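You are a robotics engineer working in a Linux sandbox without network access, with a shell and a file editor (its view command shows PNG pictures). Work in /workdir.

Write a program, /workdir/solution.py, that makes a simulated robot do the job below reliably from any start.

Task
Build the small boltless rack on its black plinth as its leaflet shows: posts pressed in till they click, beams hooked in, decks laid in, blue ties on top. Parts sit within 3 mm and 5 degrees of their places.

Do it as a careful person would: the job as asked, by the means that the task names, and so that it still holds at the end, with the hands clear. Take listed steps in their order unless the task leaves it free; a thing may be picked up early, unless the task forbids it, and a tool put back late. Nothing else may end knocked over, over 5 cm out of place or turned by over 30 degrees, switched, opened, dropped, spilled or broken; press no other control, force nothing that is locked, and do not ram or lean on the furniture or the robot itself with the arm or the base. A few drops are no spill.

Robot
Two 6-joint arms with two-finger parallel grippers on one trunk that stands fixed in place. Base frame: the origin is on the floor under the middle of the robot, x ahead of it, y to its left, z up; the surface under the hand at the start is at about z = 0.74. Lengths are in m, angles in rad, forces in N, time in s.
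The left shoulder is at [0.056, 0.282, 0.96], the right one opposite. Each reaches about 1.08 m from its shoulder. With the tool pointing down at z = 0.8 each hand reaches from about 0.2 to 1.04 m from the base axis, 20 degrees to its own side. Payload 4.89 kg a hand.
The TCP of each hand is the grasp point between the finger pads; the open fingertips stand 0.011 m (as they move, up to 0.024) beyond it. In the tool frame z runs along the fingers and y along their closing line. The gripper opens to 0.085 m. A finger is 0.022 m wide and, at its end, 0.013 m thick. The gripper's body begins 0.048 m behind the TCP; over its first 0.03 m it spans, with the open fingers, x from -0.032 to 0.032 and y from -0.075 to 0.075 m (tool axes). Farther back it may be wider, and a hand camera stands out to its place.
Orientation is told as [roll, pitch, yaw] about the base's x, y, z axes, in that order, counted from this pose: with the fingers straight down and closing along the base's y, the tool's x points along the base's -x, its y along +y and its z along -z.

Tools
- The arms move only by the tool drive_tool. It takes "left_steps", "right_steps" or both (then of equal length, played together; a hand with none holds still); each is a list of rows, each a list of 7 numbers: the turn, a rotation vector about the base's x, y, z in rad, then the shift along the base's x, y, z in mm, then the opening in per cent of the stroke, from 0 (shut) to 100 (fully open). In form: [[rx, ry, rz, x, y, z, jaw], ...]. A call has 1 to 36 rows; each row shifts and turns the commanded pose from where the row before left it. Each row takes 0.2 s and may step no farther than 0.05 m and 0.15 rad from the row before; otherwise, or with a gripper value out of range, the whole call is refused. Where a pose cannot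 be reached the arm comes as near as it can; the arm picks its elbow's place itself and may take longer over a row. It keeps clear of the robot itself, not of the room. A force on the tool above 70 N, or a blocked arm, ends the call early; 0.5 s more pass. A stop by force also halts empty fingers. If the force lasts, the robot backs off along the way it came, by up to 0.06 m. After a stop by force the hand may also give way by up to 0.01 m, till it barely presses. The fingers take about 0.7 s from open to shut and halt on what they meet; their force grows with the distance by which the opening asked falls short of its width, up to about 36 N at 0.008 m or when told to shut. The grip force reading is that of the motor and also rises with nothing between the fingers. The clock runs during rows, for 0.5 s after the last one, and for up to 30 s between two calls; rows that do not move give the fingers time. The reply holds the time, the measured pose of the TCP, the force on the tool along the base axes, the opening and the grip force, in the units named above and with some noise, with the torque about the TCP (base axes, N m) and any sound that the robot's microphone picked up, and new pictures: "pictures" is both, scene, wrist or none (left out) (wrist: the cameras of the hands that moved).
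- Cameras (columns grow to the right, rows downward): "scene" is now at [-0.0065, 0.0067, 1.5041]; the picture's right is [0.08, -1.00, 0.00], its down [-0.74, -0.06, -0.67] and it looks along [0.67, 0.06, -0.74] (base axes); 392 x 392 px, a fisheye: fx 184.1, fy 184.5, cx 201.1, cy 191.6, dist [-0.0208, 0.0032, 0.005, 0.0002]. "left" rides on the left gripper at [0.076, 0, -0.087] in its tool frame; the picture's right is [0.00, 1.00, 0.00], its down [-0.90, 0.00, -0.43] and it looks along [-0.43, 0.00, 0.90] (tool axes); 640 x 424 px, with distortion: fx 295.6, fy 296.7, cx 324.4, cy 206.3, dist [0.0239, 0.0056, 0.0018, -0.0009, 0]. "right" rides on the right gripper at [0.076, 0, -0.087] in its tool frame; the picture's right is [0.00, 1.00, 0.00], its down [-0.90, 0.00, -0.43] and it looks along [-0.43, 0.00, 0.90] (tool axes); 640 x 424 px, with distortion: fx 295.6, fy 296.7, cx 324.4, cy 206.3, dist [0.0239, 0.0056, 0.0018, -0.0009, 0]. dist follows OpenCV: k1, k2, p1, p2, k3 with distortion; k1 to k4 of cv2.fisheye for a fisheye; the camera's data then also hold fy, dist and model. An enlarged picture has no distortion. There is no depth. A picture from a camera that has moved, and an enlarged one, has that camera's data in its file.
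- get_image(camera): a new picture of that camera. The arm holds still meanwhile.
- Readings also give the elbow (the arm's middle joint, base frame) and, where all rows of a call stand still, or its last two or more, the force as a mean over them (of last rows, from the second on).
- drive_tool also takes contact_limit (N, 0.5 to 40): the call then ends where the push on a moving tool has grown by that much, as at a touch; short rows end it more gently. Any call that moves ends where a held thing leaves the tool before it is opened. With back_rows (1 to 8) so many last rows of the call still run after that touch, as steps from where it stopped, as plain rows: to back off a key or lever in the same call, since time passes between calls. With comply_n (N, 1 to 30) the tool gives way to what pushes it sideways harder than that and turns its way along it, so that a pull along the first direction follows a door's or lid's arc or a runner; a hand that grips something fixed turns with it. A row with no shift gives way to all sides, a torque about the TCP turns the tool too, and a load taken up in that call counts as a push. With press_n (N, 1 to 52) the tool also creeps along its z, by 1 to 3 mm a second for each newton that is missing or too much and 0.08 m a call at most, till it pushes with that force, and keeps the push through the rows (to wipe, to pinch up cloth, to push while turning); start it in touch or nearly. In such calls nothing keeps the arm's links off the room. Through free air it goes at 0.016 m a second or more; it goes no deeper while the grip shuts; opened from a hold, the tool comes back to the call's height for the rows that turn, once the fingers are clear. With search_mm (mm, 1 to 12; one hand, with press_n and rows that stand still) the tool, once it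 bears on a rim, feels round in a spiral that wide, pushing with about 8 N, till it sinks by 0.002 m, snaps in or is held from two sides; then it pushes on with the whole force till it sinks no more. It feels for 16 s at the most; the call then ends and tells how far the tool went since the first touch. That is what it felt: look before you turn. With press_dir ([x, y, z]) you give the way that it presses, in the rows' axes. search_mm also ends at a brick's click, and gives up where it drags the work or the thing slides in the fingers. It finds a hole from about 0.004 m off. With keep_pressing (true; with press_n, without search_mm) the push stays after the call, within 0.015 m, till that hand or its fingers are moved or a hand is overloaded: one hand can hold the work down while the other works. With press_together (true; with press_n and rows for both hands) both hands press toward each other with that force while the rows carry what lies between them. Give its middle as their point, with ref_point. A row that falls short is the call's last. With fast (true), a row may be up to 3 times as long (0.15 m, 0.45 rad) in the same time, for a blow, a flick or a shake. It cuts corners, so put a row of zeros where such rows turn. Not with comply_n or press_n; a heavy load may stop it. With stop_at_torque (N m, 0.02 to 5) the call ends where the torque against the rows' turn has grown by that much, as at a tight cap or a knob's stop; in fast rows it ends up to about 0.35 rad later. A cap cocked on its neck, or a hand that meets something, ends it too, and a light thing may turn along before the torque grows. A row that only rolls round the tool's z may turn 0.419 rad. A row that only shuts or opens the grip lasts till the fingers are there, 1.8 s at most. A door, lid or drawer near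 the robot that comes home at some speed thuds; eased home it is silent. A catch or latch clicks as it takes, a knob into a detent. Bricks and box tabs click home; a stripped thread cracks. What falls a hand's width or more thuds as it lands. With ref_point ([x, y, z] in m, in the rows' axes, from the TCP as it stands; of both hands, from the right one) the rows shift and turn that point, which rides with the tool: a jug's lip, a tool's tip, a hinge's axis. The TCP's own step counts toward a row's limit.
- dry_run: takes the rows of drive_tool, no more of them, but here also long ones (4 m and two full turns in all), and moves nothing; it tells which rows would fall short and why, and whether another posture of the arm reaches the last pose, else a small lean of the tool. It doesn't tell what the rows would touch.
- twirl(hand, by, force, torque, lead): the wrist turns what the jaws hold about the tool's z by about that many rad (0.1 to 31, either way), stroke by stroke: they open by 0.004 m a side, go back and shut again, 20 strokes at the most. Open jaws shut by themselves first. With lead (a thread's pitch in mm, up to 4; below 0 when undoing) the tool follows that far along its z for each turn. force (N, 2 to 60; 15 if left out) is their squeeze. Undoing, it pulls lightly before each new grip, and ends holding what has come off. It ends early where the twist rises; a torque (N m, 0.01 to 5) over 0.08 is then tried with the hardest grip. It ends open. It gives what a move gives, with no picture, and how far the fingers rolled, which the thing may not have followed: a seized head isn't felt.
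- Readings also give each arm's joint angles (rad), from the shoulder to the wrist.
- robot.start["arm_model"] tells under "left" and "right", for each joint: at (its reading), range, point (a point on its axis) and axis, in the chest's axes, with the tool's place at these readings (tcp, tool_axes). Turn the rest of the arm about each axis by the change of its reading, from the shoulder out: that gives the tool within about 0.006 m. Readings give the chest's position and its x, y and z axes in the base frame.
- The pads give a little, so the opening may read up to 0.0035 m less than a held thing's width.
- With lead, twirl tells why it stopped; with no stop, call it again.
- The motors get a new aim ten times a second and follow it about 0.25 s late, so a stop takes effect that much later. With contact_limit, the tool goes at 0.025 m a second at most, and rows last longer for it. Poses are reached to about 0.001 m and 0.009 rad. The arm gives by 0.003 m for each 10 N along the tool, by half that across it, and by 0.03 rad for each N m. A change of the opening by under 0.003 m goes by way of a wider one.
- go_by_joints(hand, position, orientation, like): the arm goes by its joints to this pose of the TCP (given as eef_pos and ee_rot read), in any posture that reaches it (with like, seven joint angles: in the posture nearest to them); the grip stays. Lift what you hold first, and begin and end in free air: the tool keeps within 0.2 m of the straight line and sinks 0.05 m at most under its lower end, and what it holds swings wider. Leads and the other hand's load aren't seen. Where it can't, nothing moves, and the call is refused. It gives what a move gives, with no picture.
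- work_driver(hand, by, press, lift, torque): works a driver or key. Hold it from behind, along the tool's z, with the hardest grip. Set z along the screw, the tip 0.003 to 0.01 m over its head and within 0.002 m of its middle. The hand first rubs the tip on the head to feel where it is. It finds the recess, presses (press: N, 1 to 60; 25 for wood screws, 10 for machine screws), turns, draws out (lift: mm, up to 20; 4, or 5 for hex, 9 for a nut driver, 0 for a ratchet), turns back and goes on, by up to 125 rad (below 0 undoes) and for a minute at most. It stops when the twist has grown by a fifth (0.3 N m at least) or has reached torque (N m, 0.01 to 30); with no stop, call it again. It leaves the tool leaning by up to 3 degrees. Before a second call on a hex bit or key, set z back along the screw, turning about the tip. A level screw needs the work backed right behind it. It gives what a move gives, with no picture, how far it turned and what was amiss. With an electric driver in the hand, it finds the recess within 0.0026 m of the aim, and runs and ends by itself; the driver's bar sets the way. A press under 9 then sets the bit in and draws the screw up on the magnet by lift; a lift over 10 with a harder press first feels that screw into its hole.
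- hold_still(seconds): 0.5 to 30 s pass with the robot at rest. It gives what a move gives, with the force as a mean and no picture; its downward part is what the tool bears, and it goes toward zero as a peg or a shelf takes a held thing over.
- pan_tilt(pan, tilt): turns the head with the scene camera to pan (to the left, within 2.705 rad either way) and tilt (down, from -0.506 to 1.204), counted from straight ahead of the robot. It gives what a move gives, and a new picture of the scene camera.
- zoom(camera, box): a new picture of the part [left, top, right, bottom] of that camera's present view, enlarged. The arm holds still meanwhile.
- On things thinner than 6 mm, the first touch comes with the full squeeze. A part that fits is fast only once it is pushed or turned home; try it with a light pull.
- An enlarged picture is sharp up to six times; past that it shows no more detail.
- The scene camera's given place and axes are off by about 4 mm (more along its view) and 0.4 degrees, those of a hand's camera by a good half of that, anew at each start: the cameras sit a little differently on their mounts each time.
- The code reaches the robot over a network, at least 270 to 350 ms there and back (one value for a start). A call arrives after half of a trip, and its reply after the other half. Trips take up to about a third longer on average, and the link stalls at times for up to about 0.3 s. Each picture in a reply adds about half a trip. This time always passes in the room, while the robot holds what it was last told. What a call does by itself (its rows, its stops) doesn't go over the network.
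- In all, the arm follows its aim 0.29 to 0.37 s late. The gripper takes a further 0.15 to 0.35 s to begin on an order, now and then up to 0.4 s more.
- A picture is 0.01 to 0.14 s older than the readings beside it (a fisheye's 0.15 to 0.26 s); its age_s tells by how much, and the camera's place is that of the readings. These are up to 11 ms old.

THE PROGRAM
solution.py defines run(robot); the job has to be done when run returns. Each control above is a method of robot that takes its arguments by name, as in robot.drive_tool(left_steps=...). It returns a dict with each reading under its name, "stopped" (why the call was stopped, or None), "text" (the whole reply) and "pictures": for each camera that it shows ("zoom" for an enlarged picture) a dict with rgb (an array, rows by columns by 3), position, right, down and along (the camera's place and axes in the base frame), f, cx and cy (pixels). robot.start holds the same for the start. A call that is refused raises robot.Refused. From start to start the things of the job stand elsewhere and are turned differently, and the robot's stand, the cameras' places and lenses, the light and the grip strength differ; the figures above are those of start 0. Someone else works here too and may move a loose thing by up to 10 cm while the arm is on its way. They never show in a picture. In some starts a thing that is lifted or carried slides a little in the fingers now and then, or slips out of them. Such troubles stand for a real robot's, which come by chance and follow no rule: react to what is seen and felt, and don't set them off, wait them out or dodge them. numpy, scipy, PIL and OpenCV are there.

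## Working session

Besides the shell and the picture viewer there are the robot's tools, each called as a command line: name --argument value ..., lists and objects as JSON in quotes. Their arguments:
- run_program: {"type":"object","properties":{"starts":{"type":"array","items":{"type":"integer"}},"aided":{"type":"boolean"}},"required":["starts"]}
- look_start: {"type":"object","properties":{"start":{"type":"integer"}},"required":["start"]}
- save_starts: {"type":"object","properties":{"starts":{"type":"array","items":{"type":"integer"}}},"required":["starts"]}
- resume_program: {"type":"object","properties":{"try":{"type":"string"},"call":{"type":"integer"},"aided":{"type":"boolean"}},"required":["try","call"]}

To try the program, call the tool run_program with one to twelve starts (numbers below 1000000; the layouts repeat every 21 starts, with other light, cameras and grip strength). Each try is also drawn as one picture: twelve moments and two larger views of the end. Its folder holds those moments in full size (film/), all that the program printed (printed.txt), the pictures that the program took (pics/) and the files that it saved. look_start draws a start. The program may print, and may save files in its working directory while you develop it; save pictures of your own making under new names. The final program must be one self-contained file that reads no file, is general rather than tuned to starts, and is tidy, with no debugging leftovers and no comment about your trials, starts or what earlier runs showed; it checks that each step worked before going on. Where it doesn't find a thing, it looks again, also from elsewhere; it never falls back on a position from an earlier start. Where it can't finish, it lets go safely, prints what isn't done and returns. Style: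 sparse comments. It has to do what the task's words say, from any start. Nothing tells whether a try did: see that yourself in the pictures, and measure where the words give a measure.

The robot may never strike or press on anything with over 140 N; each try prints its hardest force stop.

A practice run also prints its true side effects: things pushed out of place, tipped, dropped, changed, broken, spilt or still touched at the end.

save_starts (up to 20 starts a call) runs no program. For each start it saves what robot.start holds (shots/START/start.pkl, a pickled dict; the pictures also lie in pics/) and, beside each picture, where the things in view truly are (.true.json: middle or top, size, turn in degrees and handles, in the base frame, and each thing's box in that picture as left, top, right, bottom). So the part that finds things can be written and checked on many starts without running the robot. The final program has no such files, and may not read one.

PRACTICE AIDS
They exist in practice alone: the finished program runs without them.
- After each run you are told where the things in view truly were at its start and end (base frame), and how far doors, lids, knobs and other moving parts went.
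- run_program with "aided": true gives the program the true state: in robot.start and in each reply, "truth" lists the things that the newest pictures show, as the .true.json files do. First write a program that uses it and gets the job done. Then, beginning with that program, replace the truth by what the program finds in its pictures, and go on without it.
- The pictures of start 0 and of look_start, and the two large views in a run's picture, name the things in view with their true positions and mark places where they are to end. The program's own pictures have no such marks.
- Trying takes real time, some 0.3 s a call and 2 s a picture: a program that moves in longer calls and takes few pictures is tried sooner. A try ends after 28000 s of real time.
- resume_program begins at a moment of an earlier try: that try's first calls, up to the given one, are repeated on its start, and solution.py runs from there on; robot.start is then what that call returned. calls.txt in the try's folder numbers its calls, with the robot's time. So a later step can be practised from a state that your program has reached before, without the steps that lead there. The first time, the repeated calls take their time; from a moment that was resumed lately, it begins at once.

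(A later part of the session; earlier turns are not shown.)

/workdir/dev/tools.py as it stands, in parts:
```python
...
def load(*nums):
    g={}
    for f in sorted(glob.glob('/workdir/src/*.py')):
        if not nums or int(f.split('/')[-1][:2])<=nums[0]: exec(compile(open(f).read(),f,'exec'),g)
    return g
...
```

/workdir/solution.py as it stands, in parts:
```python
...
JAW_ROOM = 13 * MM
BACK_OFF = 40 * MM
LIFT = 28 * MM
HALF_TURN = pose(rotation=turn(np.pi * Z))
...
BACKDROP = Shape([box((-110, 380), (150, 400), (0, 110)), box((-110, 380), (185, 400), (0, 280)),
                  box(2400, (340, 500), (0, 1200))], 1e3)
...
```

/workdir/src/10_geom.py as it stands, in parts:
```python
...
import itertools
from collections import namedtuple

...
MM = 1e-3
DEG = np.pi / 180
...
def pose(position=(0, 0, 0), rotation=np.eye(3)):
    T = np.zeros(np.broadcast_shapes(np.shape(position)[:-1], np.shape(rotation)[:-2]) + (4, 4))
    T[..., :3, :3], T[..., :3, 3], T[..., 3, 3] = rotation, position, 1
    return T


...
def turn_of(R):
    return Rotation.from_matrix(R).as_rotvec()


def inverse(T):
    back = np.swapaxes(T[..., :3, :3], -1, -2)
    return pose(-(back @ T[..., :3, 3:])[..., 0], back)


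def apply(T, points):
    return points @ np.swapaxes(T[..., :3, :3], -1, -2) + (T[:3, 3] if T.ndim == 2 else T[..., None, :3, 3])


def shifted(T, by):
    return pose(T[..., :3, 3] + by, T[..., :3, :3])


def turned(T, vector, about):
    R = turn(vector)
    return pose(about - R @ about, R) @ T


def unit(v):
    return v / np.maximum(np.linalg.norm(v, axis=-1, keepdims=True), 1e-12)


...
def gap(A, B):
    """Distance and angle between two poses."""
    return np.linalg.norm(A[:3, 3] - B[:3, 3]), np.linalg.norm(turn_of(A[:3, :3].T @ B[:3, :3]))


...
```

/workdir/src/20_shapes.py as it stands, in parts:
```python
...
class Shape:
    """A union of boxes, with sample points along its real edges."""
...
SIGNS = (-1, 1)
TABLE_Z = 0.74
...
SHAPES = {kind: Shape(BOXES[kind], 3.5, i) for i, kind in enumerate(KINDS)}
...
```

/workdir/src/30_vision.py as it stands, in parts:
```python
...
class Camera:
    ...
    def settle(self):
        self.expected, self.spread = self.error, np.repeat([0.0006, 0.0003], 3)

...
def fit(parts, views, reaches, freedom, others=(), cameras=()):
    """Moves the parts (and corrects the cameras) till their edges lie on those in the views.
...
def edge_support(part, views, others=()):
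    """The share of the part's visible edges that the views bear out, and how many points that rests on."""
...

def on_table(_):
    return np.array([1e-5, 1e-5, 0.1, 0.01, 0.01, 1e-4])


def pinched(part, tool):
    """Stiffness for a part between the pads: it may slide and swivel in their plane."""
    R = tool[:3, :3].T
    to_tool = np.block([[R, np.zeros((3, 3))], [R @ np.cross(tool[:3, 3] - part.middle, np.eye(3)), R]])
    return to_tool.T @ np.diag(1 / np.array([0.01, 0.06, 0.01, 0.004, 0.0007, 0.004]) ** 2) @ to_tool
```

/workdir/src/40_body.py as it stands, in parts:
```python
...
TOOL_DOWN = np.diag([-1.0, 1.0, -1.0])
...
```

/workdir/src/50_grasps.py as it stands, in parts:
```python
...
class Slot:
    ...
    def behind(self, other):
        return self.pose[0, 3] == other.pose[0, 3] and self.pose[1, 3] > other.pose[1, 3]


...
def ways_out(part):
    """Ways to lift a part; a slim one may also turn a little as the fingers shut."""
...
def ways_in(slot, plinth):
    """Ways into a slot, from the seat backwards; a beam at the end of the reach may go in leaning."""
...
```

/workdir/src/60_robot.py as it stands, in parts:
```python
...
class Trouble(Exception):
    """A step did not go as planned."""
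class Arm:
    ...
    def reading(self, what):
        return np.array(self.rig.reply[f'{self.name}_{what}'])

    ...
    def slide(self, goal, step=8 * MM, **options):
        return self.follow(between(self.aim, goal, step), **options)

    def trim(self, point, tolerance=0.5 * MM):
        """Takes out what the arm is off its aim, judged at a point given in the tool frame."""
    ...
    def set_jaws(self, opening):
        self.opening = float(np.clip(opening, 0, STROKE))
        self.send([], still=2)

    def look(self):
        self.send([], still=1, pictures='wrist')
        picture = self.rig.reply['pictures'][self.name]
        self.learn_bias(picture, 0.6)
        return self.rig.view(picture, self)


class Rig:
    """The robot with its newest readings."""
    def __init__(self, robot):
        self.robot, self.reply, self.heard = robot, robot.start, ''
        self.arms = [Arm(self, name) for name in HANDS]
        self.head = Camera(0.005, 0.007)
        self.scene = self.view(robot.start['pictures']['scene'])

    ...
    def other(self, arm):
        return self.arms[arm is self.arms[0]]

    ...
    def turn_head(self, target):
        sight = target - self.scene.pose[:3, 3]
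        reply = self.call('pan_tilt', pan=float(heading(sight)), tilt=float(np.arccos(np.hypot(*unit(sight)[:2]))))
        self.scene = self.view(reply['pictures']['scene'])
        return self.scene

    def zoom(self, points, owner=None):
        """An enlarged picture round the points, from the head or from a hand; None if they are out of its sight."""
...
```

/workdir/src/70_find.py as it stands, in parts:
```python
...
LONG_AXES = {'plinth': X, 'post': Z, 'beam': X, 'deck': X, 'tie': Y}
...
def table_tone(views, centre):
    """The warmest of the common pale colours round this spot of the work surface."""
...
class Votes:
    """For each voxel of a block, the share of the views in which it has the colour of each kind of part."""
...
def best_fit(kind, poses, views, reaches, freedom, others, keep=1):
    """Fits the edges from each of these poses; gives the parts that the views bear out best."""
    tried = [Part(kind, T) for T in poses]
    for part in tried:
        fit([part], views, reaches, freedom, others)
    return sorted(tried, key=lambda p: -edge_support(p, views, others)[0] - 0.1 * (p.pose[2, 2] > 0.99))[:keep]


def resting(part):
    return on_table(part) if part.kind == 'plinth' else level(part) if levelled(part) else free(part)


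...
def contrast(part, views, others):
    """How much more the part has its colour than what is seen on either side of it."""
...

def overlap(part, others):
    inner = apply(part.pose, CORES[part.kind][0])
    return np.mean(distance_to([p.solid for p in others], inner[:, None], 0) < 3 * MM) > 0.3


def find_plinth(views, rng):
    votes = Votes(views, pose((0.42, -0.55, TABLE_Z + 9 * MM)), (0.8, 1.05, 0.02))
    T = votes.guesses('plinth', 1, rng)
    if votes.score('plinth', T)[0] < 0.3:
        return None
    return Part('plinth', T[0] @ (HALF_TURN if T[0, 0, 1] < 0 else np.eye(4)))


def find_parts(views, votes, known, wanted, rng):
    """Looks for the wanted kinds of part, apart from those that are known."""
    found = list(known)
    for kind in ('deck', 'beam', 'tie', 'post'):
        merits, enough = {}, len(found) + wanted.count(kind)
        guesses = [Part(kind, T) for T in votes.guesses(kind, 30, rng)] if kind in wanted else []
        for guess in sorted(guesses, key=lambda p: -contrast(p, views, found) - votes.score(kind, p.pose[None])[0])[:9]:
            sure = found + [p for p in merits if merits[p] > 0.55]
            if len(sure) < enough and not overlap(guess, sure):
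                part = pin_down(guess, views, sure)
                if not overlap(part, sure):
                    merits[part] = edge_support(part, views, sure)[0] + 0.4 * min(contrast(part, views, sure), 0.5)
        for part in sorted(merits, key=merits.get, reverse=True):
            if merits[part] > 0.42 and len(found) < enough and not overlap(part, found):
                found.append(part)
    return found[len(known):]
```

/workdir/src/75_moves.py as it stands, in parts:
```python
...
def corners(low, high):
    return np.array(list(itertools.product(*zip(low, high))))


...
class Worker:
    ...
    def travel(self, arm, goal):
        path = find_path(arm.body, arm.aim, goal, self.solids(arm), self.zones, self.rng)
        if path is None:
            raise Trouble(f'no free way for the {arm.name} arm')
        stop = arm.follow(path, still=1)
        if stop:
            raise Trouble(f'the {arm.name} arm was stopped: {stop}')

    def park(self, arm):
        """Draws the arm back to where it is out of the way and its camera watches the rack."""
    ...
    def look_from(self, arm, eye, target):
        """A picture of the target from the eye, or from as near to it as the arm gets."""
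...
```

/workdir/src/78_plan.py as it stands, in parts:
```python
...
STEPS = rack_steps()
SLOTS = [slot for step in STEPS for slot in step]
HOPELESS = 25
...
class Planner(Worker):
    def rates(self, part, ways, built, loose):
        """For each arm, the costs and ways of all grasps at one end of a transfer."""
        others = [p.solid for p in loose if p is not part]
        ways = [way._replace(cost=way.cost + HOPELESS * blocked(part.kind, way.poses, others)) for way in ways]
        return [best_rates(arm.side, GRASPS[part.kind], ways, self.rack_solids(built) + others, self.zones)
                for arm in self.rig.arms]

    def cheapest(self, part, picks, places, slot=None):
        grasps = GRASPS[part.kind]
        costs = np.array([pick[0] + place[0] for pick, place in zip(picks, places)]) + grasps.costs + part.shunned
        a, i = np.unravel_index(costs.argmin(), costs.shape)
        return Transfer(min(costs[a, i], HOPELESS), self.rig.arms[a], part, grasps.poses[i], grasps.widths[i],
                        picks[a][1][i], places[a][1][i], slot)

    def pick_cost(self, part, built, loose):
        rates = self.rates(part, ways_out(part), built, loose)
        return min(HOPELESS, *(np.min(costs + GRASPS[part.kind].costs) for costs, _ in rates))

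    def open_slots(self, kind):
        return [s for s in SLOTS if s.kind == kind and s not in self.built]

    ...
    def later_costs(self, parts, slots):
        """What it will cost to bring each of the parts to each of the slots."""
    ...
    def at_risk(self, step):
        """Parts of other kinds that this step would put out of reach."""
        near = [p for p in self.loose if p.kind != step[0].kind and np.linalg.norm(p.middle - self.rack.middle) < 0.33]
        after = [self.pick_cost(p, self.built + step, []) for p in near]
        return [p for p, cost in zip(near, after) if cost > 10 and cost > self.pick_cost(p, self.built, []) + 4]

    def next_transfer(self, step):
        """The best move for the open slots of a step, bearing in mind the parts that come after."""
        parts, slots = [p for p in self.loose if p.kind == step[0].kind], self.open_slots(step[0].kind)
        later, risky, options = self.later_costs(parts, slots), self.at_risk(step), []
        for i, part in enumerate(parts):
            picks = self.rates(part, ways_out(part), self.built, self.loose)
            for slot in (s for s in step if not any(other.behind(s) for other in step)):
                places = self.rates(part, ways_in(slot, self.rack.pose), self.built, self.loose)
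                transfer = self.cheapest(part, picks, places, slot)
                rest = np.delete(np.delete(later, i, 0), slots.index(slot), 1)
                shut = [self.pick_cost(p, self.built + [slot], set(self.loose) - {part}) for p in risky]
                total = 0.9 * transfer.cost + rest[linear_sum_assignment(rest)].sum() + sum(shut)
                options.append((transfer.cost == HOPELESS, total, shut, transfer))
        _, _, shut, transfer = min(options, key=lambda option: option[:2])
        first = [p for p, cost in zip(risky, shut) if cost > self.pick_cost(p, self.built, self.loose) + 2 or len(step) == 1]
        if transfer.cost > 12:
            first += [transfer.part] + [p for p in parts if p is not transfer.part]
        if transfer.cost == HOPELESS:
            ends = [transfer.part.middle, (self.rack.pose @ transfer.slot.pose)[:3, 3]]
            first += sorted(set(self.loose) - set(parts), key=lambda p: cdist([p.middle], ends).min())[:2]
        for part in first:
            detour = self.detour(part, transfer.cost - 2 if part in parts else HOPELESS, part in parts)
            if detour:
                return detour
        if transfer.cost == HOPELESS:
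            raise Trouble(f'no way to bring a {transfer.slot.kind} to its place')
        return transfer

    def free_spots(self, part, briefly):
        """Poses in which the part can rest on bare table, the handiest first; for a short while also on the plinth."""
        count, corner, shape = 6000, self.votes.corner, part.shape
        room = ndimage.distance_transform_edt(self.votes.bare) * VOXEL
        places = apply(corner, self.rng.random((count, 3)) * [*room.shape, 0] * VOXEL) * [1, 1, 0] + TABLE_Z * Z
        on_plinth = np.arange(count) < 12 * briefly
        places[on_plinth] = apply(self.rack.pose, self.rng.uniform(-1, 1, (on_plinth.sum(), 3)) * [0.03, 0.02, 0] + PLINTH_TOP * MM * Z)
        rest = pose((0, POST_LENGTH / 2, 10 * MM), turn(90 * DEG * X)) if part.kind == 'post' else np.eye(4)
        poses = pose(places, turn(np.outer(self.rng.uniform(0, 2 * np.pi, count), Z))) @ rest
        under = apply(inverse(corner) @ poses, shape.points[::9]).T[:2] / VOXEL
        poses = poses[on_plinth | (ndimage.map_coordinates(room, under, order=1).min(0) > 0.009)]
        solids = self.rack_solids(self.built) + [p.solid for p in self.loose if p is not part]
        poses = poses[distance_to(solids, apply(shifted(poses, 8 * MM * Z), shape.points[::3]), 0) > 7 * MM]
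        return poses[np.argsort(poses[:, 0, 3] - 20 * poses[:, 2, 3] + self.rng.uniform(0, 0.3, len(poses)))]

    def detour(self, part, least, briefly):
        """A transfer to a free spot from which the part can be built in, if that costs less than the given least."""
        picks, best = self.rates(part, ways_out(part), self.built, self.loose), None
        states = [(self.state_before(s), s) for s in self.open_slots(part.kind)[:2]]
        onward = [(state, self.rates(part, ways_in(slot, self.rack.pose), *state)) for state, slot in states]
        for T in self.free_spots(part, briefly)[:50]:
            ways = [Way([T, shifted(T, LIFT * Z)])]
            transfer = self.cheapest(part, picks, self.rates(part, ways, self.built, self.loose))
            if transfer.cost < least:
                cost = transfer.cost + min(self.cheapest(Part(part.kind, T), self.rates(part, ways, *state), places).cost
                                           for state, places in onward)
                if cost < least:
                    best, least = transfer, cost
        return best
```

```bash
cd /workdir; python3 - <<'E'
s=open('src/78_plan.py').read()
a=s.index("    def next_transfer"); b=s.index("    def free_spots")
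s=s[:a]+'''    def hindrance(self, risky, built, loose):
        return sum(self.pick_cost(p, self.built + built, loose) - self.pick_cost(p, self.built, []) for p in risky)

    def next_transfer(self, step):
        """The best move for the open slots of a step, bearing in mind the parts that come after."""
        parts, slots = [p for p in self.loose if p.kind == step[0].kind], self.open_slots(step[0].kind)
        later, risky, options = self.later_costs(parts, slots), self.at_risk(step), []
        harm = {s: self.hindrance(risky, [s], []) for s in step if not any(other.behind(s) for other in step)}
        for i, part in enumerate(parts):
            picks = self.rates(part, ways_out(part), self.built, self.loose)
            relief = self.hindrance(risky, [], [part])
            for slot in harm:
                places = self.rates(part, ways_in(slot, self.rack.pose), self.built, self.loose)
                transfer = self.cheapest(part, picks, places, slot)
                rest = np.delete(np.delete(later, i, 0), slots.index(slot), 1)
                total = 0.9 * transfer.cost + rest[linear_sum_assignment(rest)].sum() + harm[slot] - relief
                options.append((total + 999 * (transfer.cost == HOPELESS), transfer))
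        transfer = min(options, key=lambda option: option[0])[1]
        first = [(p, HOPELESS) for p in risky if harm[transfer.slot] > 2 or len(step) == 1]
        first += [(p, cost - 2) for p, cost in [*zip(parts, later.min(1)), (transfer.part, transfer.cost)] if cost > 12]
        if transfer.cost == HOPELESS:
            ends = [transfer.part.middle, (self.rack.pose @ transfer.slot.pose)[:3, 3]]
            first += [(p, HOPELESS) for p in sorted(self.loose, key=lambda p: cdist([p.middle], ends).min())[:4]]
        for part, least in first:
            detour = self.detour(part, least, part in parts)
            if detour:
                return detour
        if transfer.cost == HOPELESS:
            raise Trouble(f'no way to bring a {transfer.slot.kind} to its place')
        return transfer

'''+s[b:]
s=s.replace("< 12 * briefly","< 40 * briefly").replace("self.open_slots(part.kind)[:2]]","self.open_slots(part.kind)]").replace("[:50]:","[:70]:")
open('src/78_plan.py','w').write(s)
E
cat > src/80_job.py <<'E'


# ---------------------------------------------------------------- the job

LOOKOUTS = {'left': [((-0.26, -0.22, 0.46), (-0.24, -0.04, 0.04)), ((-0.42, 0.0, 0.42), (-0.22, 0.03, 0.05)),
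                     ((-0.06, -0.10, 0.44), (-0.25, 0.0, 0.05))],
            'right': [((0.10, -0.24, 0.46), (0.08, -0.08, 0.0)), ((0.33, -0.06, 0.42), (0.10, -0.06, 0.0))]}
HEAD_TILES = [((-0.42, -0.28, 0), (-0.05, 0.15, 0.1)), ((-0.2, -0.25, 0), (0.2, 0.1, 0.1)), ((0.0, -0.3, 0), (0.4, 0.12, 0))]
TABLE_MIDDLE = np.array([0.82, 0, TABLE_Z])
ENGAGED = {'post': 22 * MM, 'beam': 13 * MM, 'deck': 8 * MM, 'tie': 12 * MM}


def nearest_twin(T, to):
    """The pose or its half turn, which looks the same."""
    return min((T, T @ HALF_TURN), key=lambda twin: gap(twin, to)[1])


def stray(kind, A, B):
    """How far apart any point of a part is between two poses."""
    return np.linalg.norm(apply(A, SHAPES[kind].points) - apply(B, SHAPES[kind].points), axis=1).max()


class Builder(Planner):
    def set_built(self, slots):
        self.built = slots
        boxes = [SHAPES['plinth'].boxes] + [SHAPES[s.kind].boxes + np.r_[np.tile(s.pose[:3, 3], 2), 0, 0] for s in slots]
        self.rack.shape = Shape(np.concatenate(boxes), 3.5, np.concatenate(boxes)[:, 7])

    def watch(self, arm, points):
        """Pictures of these points from the hand, the head and the other hand."""
        views = [arm.look(), self.rig.zoom(points), self.rig.zoom(points, self.rig.other(arm))]
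        return [v for v in views if v]

    # -------------------------------------------------------- surveying

    def look_round(self, wander):
        """Pictures of the whole work surface; with wander, from places a little off the usual ones."""
        views = [self.rig.zoom(apply(self.rack.pose, corners(*tile))) for tile in HEAD_TILES]
        for arm in self.rig.arms:
            for eye, target in LOOKOUTS[arm.name]:
                eye, target = np.array([eye, target]) + wander * self.rng.uniform(-1, 1, (2, 3)) * [1, 1, 0.2]
                views.append(self.look_from(arm, *apply(self.rack.pose, np.array([eye, target]))))
            self.park(arm)
            views.append(arm.look())
        return [v for v in views if v]

    def first_look(self):
        """Finds the plinth and learns how the cameras sit and how they see colour."""
        rig = self.rig
        for arm in rig.arms:
            self.park(arm)
        rig.turn_head(TABLE_MIDDLE + 0.04 * Z)
        rough = [rig.zoom(TABLE_MIDDLE + corners((-0.25, -0.35, 0), (0.25, 0.3, 0)))]
        for views in (rough, [arm.look() for arm in rig.arms]):
            for view in views:
                view.camera.table_tone = table_tone([view], TABLE_MIDDLE)
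            self.rack = self.rack or find_plinth(views, self.rng)
        if self.rack is None:
            raise Trouble('the plinth is not to be seen')
        views = self.look_round(0)
        for camera in rig.cameras:
            camera.table_tone = table_tone([v for v in views if v.camera is camera], self.rack.pose[:3, 3])
        by_head, by_hands = (find_plinth([v for v in views if (v.camera is rig.head) == head], self.rng) for head in (True, False))
        if by_head and by_hands:
            seen, true = (unit(apply(inverse(rig.scene.pose), p.middle)) for p in (by_head, by_hands))
            rig.head.error = rig.head.error + np.r_[np.cross(seen, true), 0, 0, 0]
        self.rack = by_hands or self.rack
        fit([self.rack], views, (8, 6, 4, 3, 2, 2), on_table, cameras=rig.cameras)
        return views

    def locate_rack(self, views):
        fit([self.rack], views, (8, 5, 3, 2), on_table, self.loose)
        if edge_support(self.rack, views, self.loose)[0] < 0.3:
            found = find_plinth(views, self.rng)
            if found is None:
                raise Trouble('the plinth is not to be seen')
            self.rack.pose = found.pose
            fit([self.rack], views, (8, 6, 4, 3, 2), on_table)

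    def survey(self, wander=0.0):
        """Takes stock of the rack and of all the parts that are not built in."""
        self.unseen, first = True, self.rack is None
        for arm in self.rig.arms:
            self.park(arm)
        views = self.first_look() if first else self.look_round(wander)
        self.locate_rack(views)
        self.set_built([slot for slot in self.built if self.misfit(slot, views) < 2.5 * MM])
        known = [self.rack, *self.loose]
        for part in self.loose:
            fit([part], views, (4, 3, 2), resting, known)
        self.loose = [p for p in self.loose if merit(p, views, known) > 0.55]
        wanted = Counter(s.kind for s in SLOTS if s not in self.built) - Counter(p.kind for p in self.loose)
        self.votes = Votes(views, self.rack.pose @ pose((-0.54, -0.42, 2 * MM)), (1.06, 0.78, 0.24), [(BACKDROP, self.rack.pose)])
        self.loose += find_parts(views, self.votes, [self.rack, *self.loose], wanted, self.rng)
        fit([self.rack, *self.loose], views, (4, 3, 2, 2), resting, cameras=self.rig.cameras)
        if first:
            for camera in self.rig.cameras:
                camera.settle()
        self.unseen = False

    def misfit(self, slot, views):
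        """How far the views show a part from its place in the rack."""
        rest = copy.copy(self)
        rest.rack = copy.copy(self.rack)
        rest.set_built([s for s in self.built if s is not slot])
        place = self.rack.pose @ slot.pose
        others = [rest.rack, *self.loose]
        part = best_fit(slot.kind, [place, shifted(place, 5 * MM * Z)], views, (4, 3, 2, 1.5), snug, others)[0]
        support, count = edge_support(part, views, others)
        self.note('misfit', slot.name, inverse(place) @ part.pose, support, count)
        return stray(slot.kind, part.pose, place) if support > 0.2 or count < 30 else np.inf

    # -------------------------------------------------------- picking up

    def glide(self, arm, goal, limit=5, step=6 * MM):
        stop = arm.slide(goal, step, contact_limit=limit, still=1)
        if stop:
            raise Trouble(f'the {arm.name} hand was stopped: {stop}')

    def take(self, transfer):
        arm, part, way = transfer.arm, transfer.part, transfer.way_out
        self.park(self.rig.other(arm))
        arm.set_jaws(transfer.width + way.jaw_room)
        grip = way.poses[0] @ transfer.grasp
        self.travel(arm, shifted(grip, -BACK_OFF * grip[:3, 2]))
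        before, known = part.pose, [self.rack, *self.loose]
        views = self.watch(arm, apply(before, part.shape.points))
        guesses = [before] + [shifted(before, s * 6 * MM * before[:3, :3] @ LONG_AXES[part.kind]) for s in SIGNS]
        others = [p for p in known if p is not part]
        part.pose = best_fit(part.kind, guesses, views, (7, 5, 3, 2, 2), lambda p: resting(p) * [1, 1, 1, 1, 1, 0.3], others)[0].pose
        support = edge_support(part, views, known)[0]
        self.note('prelook', inverse(before) @ part.pose, support, views=views)
        if support < 0.27 or stray(part.kind, before, part.pose) > 0.012:
            raise Trouble(f'the {part.kind} is not where it was')
        grip = part.pose @ inverse(before) @ grip
        self.glide(arm, shifted(grip, -0.7 * BACK_OFF * grip[:3, 2]))
        self.glide(arm, grip)
        arm.trim(0 * Z, 1.2 * MM)
        arm.set_jaws(0)
        if abs(arm.width - transfer.width) > 4 * MM or arm.width < 1.5 * MM:
            raise Trouble(f'the fingers missed the {part.kind}')
        arm.load, arm.held = part, inverse(transfer.grasp)
        self.glide(arm, shifted(arm.aim, LIFT * Z), 15)

    # -------------------------------------------------------- putting in

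    def measure(self, arm):
        """Finds from pictures how the load sits in the fingers and where the rack is."""
        part, tool = arm.load, arm.tool
        points = apply(part.pose, part.shape.points)
        views = self.watch(arm, np.r_[points + 0.025 * (Y + Z), points - 0.025 * (Y + Z)])
        others = [p for p in self.loose if p is not part]
        before, rack = part.pose, self.rack.pose
        guesses = [before] + [shifted(before, s * 9 * MM * tool[:3, axis]) for s in SIGNS for axis in (0, 2)]
        guesses += [turned(before, s * 9 * DEG * tool[:3, 1], tool[:3, 3]) for s in SIGNS]
        part.pose = best_fit(part.kind, guesses, views, (9, 6, 4, 3), lambda p: pinched(p, tool), [self.rack, *others])[0].pose
        fit([self.rack, part], views, (4, 3, 2, 1.5, 1.5), lambda p: pinched(p, tool) if p is part else on_table(p),
            others, [v.camera for v in views])
        supports = [edge_support(p, views, [self.rack, *self.loose])[0] for p in (part, self.rack)]
        self.note('measure', inverse(before) @ part.pose, inverse(rack) @ self.rack.pose, *supports, views=views)
        if min(supports) < 0.25:
            raise Trouble(f'the {part.kind} or the rack is not where it was')
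        arm.held = inverse(tool) @ part.pose

    def grip_at(self, arm, place):
        """The tool pose that holds the load at this place in the rack's frame."""
        return self.rack.pose @ place @ inverse(arm.held)

    def line_up(self, arm, place, tolerance):
        self.measure(arm)
        self.glide(arm, self.grip_at(arm, place))
        arm.trim(arm.held[:3, 3], tolerance)

    def thread(self, arm, outside, inside):
        """Takes a beam in between the posts one end after the other; an end that bumps tells which way to shift."""
        depth, offset = inside[1, 3] - outside[1, 3], 0.0
        hinge = outside[:3, 3] - 0.1 * X
        askew = turned(outside, Z * (depth - 9 * MM) / 0.2, hinge)
        for _ in range(6):
            for place, aside, on_bump in ((outside, -1.1, 0), (askew, -1.1, -1.1), (askew, 0.2, 0), (inside, 0.2, 0.7)):
                goal = self.grip_at(arm, shifted(place, (offset + aside) * MM * X))
                stop = arm.slide(goal, 2 * MM, contact_limit=3.5, still=1)
                self.note('thread', offset, aside, arm=arm)
                if stop and on_bump:
                    offset += on_bump
                    break
                if place is outside:
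                    arm.trim(arm.held[:3, 3], 0.4 * MM)
            else:
                return
            self.check_load(arm)
            arm.slide(self.grip_at(arm, outside), 3 * MM, still=1)
            self.measure(arm)
        raise Trouble('the beam does not go between the posts')

    def check_load(self, arm):
        if arm.width < 1.5 * MM:
            raise Trouble(f'the {arm.load.kind} slipped out of the fingers')

    def press_home(self, arm, seat):
        """Lowers the load into its seat; tells whether it got there."""
        kind = arm.load.kind
        for limit in (4, 10, 16, 22):
            stop = arm.slide(self.grip_at(arm, shifted(seat, -2.5 * MM * Z)), 2 * MM, contact_limit=limit)
            self.check_load(arm)
            height = (inverse(self.rack.pose) @ arm.load.pose - seat)[2, 3]
            self.note('press', limit, height * 1000, arm=arm)
            if 'snap' in self.rig.heard or height < (2 if kind == 'deck' else 0) * MM or not stop:
                return True
            if height > ENGAGED[kind] - 3 * MM and limit > 4:
                return False
        return height < 2 * MM

    def build_in(self, transfer):
        arm, slot = transfer.arm, transfer.slot
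        seat, hover, *outer = (inverse(self.rack.pose) @ T for T in transfer.way_in.poses)
        self.travel(arm, self.grip_at(arm, outer[-1]))
        for place, following in zip(outer[::-1], [*outer[-2::-1], hover]):
            self.line_up(arm, place, MM)
            if slot.kind == 'beam' and following is hover:
                self.thread(arm, place, hover)
            else:
                self.glide(arm, self.grip_at(arm, following))
        for aside in ((0, 0), (0, 0), (0, 1), (0, -1), (1, 0), (-1, 0), (0, 2), (0, -2)):
            aside = np.r_[aside, 0] * MM * ([0.3, 1, 0] if slot.kind == 'beam' else 1)
            self.line_up(arm, shifted(hover, aside), 0.4 * MM)
            if self.press_home(arm, shifted(seat, aside)):
                break
            arm.slide(self.grip_at(arm, hover), still=1)
        else:
            raise Trouble(f'the {slot.name} does not go in')
        part = self.let_go(arm)
        part.pose = self.rack.pose @ slot.pose
        self.loose.remove(part)
        views = self.watch(arm, apply(part.pose, part.shape.points))
        self.set_built(self.built + [slot])
        fit([self.rack], views, (3, 2), on_table, self.loose)
        self.note('placed', views=views)
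        if self.misfit(slot, views) > 2.5 * MM:
            raise Trouble(f'the {slot.name} does not sit right')

    def set_down(self, transfer):
        arm, (spot, above) = transfer.arm, transfer.way_in.poses
        self.travel(arm, above @ inverse(arm.held))
        self.measure(arm)
        self.glide(arm, above @ inverse(arm.held))
        arm.slide(shifted(spot, -4 * MM * Z) @ inverse(arm.held), 2 * MM, contact_limit=3)
        self.let_go(arm).pose = spot

    def let_go(self, arm):
        part, arm.load = arm.load, None
        if part:
            arm.set_jaws(arm.width + JAW_ROOM)
        arm.slide(shifted(arm.aim, -BACK_OFF * arm.aim[:3, 2]), contact_limit=8, still=1)
        return part

    def note(self, *args, **kwargs):
        pass

    # -------------------------------------------------------- the whole

    def work(self):
        self.survey()
        for step in STEPS:
            while set(step) - set(self.built):
                transfer = self.next_transfer([s for s in step if s not in self.built])
                self.note('transfer', transfer=transfer)
                self.take(transfer)
                if transfer.slot:
                    self.build_in(transfer)
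                else:
                    self.set_down(transfer)
        for arm in self.rig.arms:
            self.park(arm)


def run(robot):
    builder = Builder(robot)
    try:
        builder.work()
    except Trouble as trouble:
        print('Not done:', trouble)
E
python3 - <<'E'
s=open('/workdir/src/10_geom.py').read()
s=s.replace("import namedtuple","import Counter, namedtuple")
open('/workdir/src/10_geom.py','w').write(s)
s=open('/workdir/src/60_robot.py').read()
s=s.replace("        self.scene = self.view(robot.start","        self.cameras = [self.head] + [arm.camera for arm in self.arms]\n        self.scene = self.view(robot.start")
open('/workdir/src/60_robot.py','w').write(s)
s=open('/workdir/src/30_vision.py').read()
s=s.replace("def on_table(_):","def snug(_):\n    return np.repeat([0.01, 0.003], 3)\n\n\ndef on_table(_):").replace("\n\n\n\ndef pinched","\n\n\ndef pinched")
open('/workdir/src/30_vision.py','w').write(s)
s=open('/workdir/src/70_find.py').read()
s=s.replace("merits[part] = edge_support(part, views, sure)[0] + 0.4 * min(contrast(part, views, sure), 0.5)","merits[part] = merit(part, views, sure)")
s=s.replace("def overlap(",'''def merit(part, views, others):
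    others = [p for p in others if p is not part]
    return edge_support(part, views, others)[0] + 0.4 * min(contrast(part, views, others), 0.5)


def overlap(''')
s=s.replace("len(found) + wanted.count(kind)","len(found) + wanted[kind]").replace("if kind in wanted else []","if wanted[kind] else []")
open('/workdir/src/70_find.py','w').write(s)
E
cat > dev/log.py <<'E'


import pickle, time, sys, traceback
np.set_printoptions(precision=2, suppress=True, linewidth=200)
def pp(T): return '[%s|%s]' % (' '.join('%.1f' % v for v in T[:3, 3] * 1000), ' '.join('%.1f' % v for v in np.degrees(turn_of(T[:3, :3]))))
LOG = []; TEXT = open('log.txt', 'w')
def say(*a):
    print(*a, file=TEXT, flush=True)
def pack(v, rig):
    who = 'scene' if v.camera is rig.head else [a.name for a in rig.arms if a.camera is v.camera][0]
    return dict(who=who, rgb=v.rgb.astype(np.uint8), given=v.given, focal=v.focal, centre=v.centre, lens=v.lens, fisheye=v.fisheye, balls=v.balls,
                screens=[(s.boxes, T) for s, T in v.screens], err=v.camera.error.copy(), expected=v.camera.expected.copy(), tone=v.camera.table_tone)
def note(self, tag, *args, views=None, arm=None, transfer=None):
    rig = self.rig
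    out = [pp(a) if np.shape(a) == (4, 4) else '%.2f' % a if isinstance(a, float) else str(a) for a in args]
    if transfer:
        t = transfer; G = t.grasp
        out += [t.slot.name if t.slot else 'DETOUR ' + t.part.kind, t.arm.name, 'cost %.1f' % t.cost, 'from', pp(t.part.pose), 'grasp', pp(G), 'twist %.0f' % np.degrees(gap(t.way_out.poses[0], t.part.pose)[1]),
                'lean %.0f' % np.degrees(np.arccos(min(1, t.way_in.poses[0][2, 2]))), 'tool', pp(t.way_in.poses[0] @ G @ pose(rotation=TOOL_DOWN))]
    if arm:
        out += ['F', arm.force, 'T', arm.reading('torque'), 'w %.1f' % (arm.width * 1000), 'load', pp(inverse(self.rack.pose) @ arm.load.pose) if arm.load else '', rig.heard, (rig.reply['stopped'] or '')[:30]]
    if views:
        LOG.append(dict(tag=tag, n=len(LOG), views=[pack(v, rig) for v in views], rack=(self.rack.pose, [s.name for s in self.built]), loose=[(p.kind, p.pose) for p in self.loose],
                        arms=[(a.tool, a.width, a.load and self.loose.index(a.load)) for a in rig.arms]))
        pickle.dump(LOG[-1], open('v%03d.pkl' % (len(LOG) - 1), 'wb')); LOG[-1] = None
        out.append('v%d' % (len(LOG) - 1))
    say('%s%d %.0f' % ('' if transfer else '  ', CALLS[0], rig.reply['time_s']), tag, *out)
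Builder.note = note
CALLS = [0]
_call = Rig.call
def call(self, tool, **a):
    CALLS[0] += 1
    r = _call(self, tool, **a)
    heard = [l for l in r['text'].split('\n') if 'heard' in l]
    if r.get('stopped') or heard: say('    call', CALLS[0], tool, r.get('stopped') or '', *heard)
    return r
Rig.call = call
_init = Trouble.__init__
def tinit(self, *a):
    _init(self, *a); say('TROUBLE', CALLS[0], *a)
Trouble.__init__ = tinit
E
cd dev;  timeout 570 python3 p1.py 29 > /tmp/a & timeout 570 python3 p1.py 36 >/tmp/b; wait; cat /tmp/a /tmp/b; ./mk.sh dev/log.py
```

```text
L8 60s DETOUR post L3.8 ln90 [-0.086 -0.002  0.026] | frp R2.9 | flp L0.3 | nlp L0.7 | nrp R0.0 | lfb R2.1 ln4 | lnb R0.7 | ld R0.0 | ufb R1.1 | unb R0.3 | ud R0.0 | rt R2.9 | lt L0.5
L15 53s frp R0.4 | nrp L0.1 | DETOUR tie L9.8 tw16 [-0.276 -0.268  0.   ] | flp L0.2 | nlp L0.0 | lfb L3.7 ln8 | lnb L0.6 | ld R0.5 | ufb R1.9 | unb R0.3 | ud L0.3 | lt L0.6 | rt R0.5
1559 solution.py
```

```bash
cd /workdir && ls -la . src dev runs | head -100 && wc -l src/*.py && cat dev/mk.sh
```

```text
.:
total 108
drwxr-xr-x  8 agent agent  4096 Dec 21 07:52 .
drwxr-xr-x 22 root  root   4096 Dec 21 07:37 ..
drwxr-xr-x  2 agent agent  4096 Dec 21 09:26 dev
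drwxr-xr-x  2 agent agent  4096 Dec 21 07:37 pics
drwxr-xr-x 33 agent agent  4096 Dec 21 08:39 runs
drwxr-xr-x 26 agent agent  4096 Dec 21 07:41 shots
-rw-r--r--  1 agent agent 77398 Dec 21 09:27 solution.py
drwxr-xr-x  2 agent agent  4096 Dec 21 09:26 src
drwxr-xr-x  3 agent agent  4096 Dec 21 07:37 start0

dev:
total 4972
drwxr-xr-x 2 agent agent    4096 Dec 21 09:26 .
drwxr-xr-x 8 agent agent    4096 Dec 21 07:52 ..
-rw-r--r-- 1 agent agent     909 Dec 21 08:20 aid.py
-rw-r--r-- 1 agent agent    2756 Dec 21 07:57 arm0.py
-rw-r--r-- 1 agent agent    2426 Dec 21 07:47 ba.py
-rw-r--r-- 1 agent agent    1283 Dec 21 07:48 ba2.py
-rw-r--r-- 1 agent agent    1833 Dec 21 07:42 base.py
-rw-r--r-- 1 agent agent    1870 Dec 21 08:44 c1.py
-rw-r--r-- 1 agent agent    1455 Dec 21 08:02 e1.py
-rw-r--r-- 1 agent agent    1177 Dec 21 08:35 e2.py
-rw-r--r-- 1 agent agent    6230 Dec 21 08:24 e3.py
-rw-r--r-- 1 agent agent    1631 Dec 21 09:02 f1.py
-rw-r--r-- 1 agent agent     574 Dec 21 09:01 f2.py
-rw-r--r-- 1 agent agent     349 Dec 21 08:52 f3.py
-rw-r--r-- 1 agent agent     529 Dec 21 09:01 f4.py
-rw-r--r-- 1 agent agent     251 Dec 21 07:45 lay.py
-rw-r--r-- 1 agent agent    2529 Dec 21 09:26 log.py
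-rw-r--r-- 1 agent agent  881905 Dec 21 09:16 m.png
-rw-r--r-- 1 agent agent 4073810 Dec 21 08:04 m2.png
-rw-r--r-- 1 agent agent    1876 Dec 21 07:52 meas.py
-rwxr-xr-x 1 agent agent     225 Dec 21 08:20 mk.sh
-rw-r--r-- 1 agent agent     654 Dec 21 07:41 mont.py
-rw-r--r-- 1 agent agent    1712 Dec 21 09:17 p1.py
-rw-r--r-- 1 agent agent     955 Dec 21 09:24 p2.py
-rw-r--r-- 1 agent agent     404 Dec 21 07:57 showlog.py
-rw-r--r-- 1 agent agent     902 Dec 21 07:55 t1.py
-rw-r--r-- 1 agent agent     461 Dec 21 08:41 t2.py
-rw-r--r-- 1 agent agent    2431 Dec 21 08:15 t3.py
-rw-r--r-- 1 agent agent     320 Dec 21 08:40 t4.py
-rw-r--r-- 1 agent agent     936 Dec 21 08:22 t5.py
-rw-r--r-- 1 agent agent     490 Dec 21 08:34 t6.py
-rw-r--r-- 1 agent agent     351 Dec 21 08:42 t7.py
-rw-r--r-- 1 agent agent    2550 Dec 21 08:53 tools.py

runs:
total 132
drwxr-xr-x 33 agent agent 4096 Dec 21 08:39 .
drwxr-xr-x  8 agent agent 4096 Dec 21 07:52 ..
drwxr-xr-x  3 agent agent 4096 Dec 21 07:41 002_start1
drwxr-xr-x  4 agent agent 4096 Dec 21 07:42 004_start0
drwxr-xr-x  4 agent agent 4096 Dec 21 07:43 005_start0
drwxr-xr-x  4 agent agent 4096 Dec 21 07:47 006_start0
drwxr-xr-x  4 agent agent 4096 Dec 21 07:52 007_start0
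drwxr-xr-x  4 agent agent 4096 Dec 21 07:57 008_start0
drwxr-xr-x  4 agent agent 4096 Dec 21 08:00 009_start0
drwxr-xr-x  4 agent agent 4096 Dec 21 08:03 010_start3
drwxr-xr-x  4 agent agent 4096 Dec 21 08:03 010_start8
drwxr-xr-x  4 agent agent 4096 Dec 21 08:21 011_start21
drwxr-xr-x  4 agent agent 4096 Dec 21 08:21 011_start24
drwxr-xr-x  4 agent agent 4096 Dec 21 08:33 012_start21
drwxr-xr-x  4 agent agent 4096 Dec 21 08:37 013_start22
drwxr-xr-x  4 agent agent 4096 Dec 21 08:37 013_start23
drwxr-xr-x  4 agent agent 4096 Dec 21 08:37 013_start25
drwxr-xr-x  4 agent agent 4096 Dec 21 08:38 013_start26
drwxr-xr-x  4 agent agent 4096 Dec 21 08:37 013_start27
drwxr-xr-x  4 agent agent 4096 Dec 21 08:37 013_start28
drwxr-xr-x  4 agent agent 4096 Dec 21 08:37 013_start29
drwxr-xr-x  4 agent agent 4096 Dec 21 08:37 013_start30
drwxr-xr-x  4 agent agent 4096 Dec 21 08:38 013_start31
drwxr-xr-x  4 agent agent 4096 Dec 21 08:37 013_start32
drwxr-xr-x  4 agent agent 4096 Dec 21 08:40 014_start33
drwxr-xr-x  4 agent agent 4096 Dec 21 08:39 014_start34
drwxr-xr-x  4 agent agent 4096 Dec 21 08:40 014_start35
drwxr-xr-x  4 agent agent 4096 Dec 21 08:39 014_start36
drwxr-xr-x  4 agent agent 4096 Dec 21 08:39 014_start37
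drwxr-xr-x  4 agent agent 4096 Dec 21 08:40 014_start38
drwxr-xr-x  4 agent agent 4096 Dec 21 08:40 014_start39
drwxr-xr-x  4 agent agent 4096 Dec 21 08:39 014_start40
drwxr-xr-x  4 agent agent 4096 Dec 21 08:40 014_start41

src:
total 100
drwxr-xr-x 2 agent agent  4096 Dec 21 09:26 .
drwxr-xr-x 8 agent agent  4096 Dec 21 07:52 ..
-rw-r--r-- 1 agent agent  2140 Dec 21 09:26 10_geom.py
-rw-r--r-- 1 agent agent  4385 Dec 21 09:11 20_shapes.py
-rw-r--r-- 1 agent agent 11898 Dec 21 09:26 30_vision.py
-rw-r--r-- 1 agent agent  8300 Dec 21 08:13 40_body.py
-rw-r--r-- 1 agent agent  6631 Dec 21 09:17 50_grasps.py
-rw-r--r-- 1 agent agent  6065 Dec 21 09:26 60_robot.py
-rw-r--r-- 1 agent agent 10977 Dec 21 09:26 70_find.py
-rw-r--r-- 1 agent agent  3040 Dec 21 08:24 75_moves.py
-rw-r--r-- 1 agent agent  7404 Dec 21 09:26 78_plan.py
-rw-r--r-- 1 agent agent 14029 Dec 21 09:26 80_job.py
   80 src/10_geom.py
   98 src/20_shapes.py
  241 src/30_vision.py
  158 src/40_body.py
  122 src/50_grasps.py
  142 src/60_robot.py
  205 src/70_find.py
   70 src/75_moves.py
  120 src/78_plan.py
  282 src/80_job.py
 1518 total
#!/bin/bash
# usage: mk.sh [dev files]  -> solution.py
cd /workdir; cat src/*.py "$@" > solution.py; python3 -m pyflakes solution.py 2>/dev/null; python3 -c "compile(open('solution.py').read(),'s','exec')"; wc -l solution.py
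```

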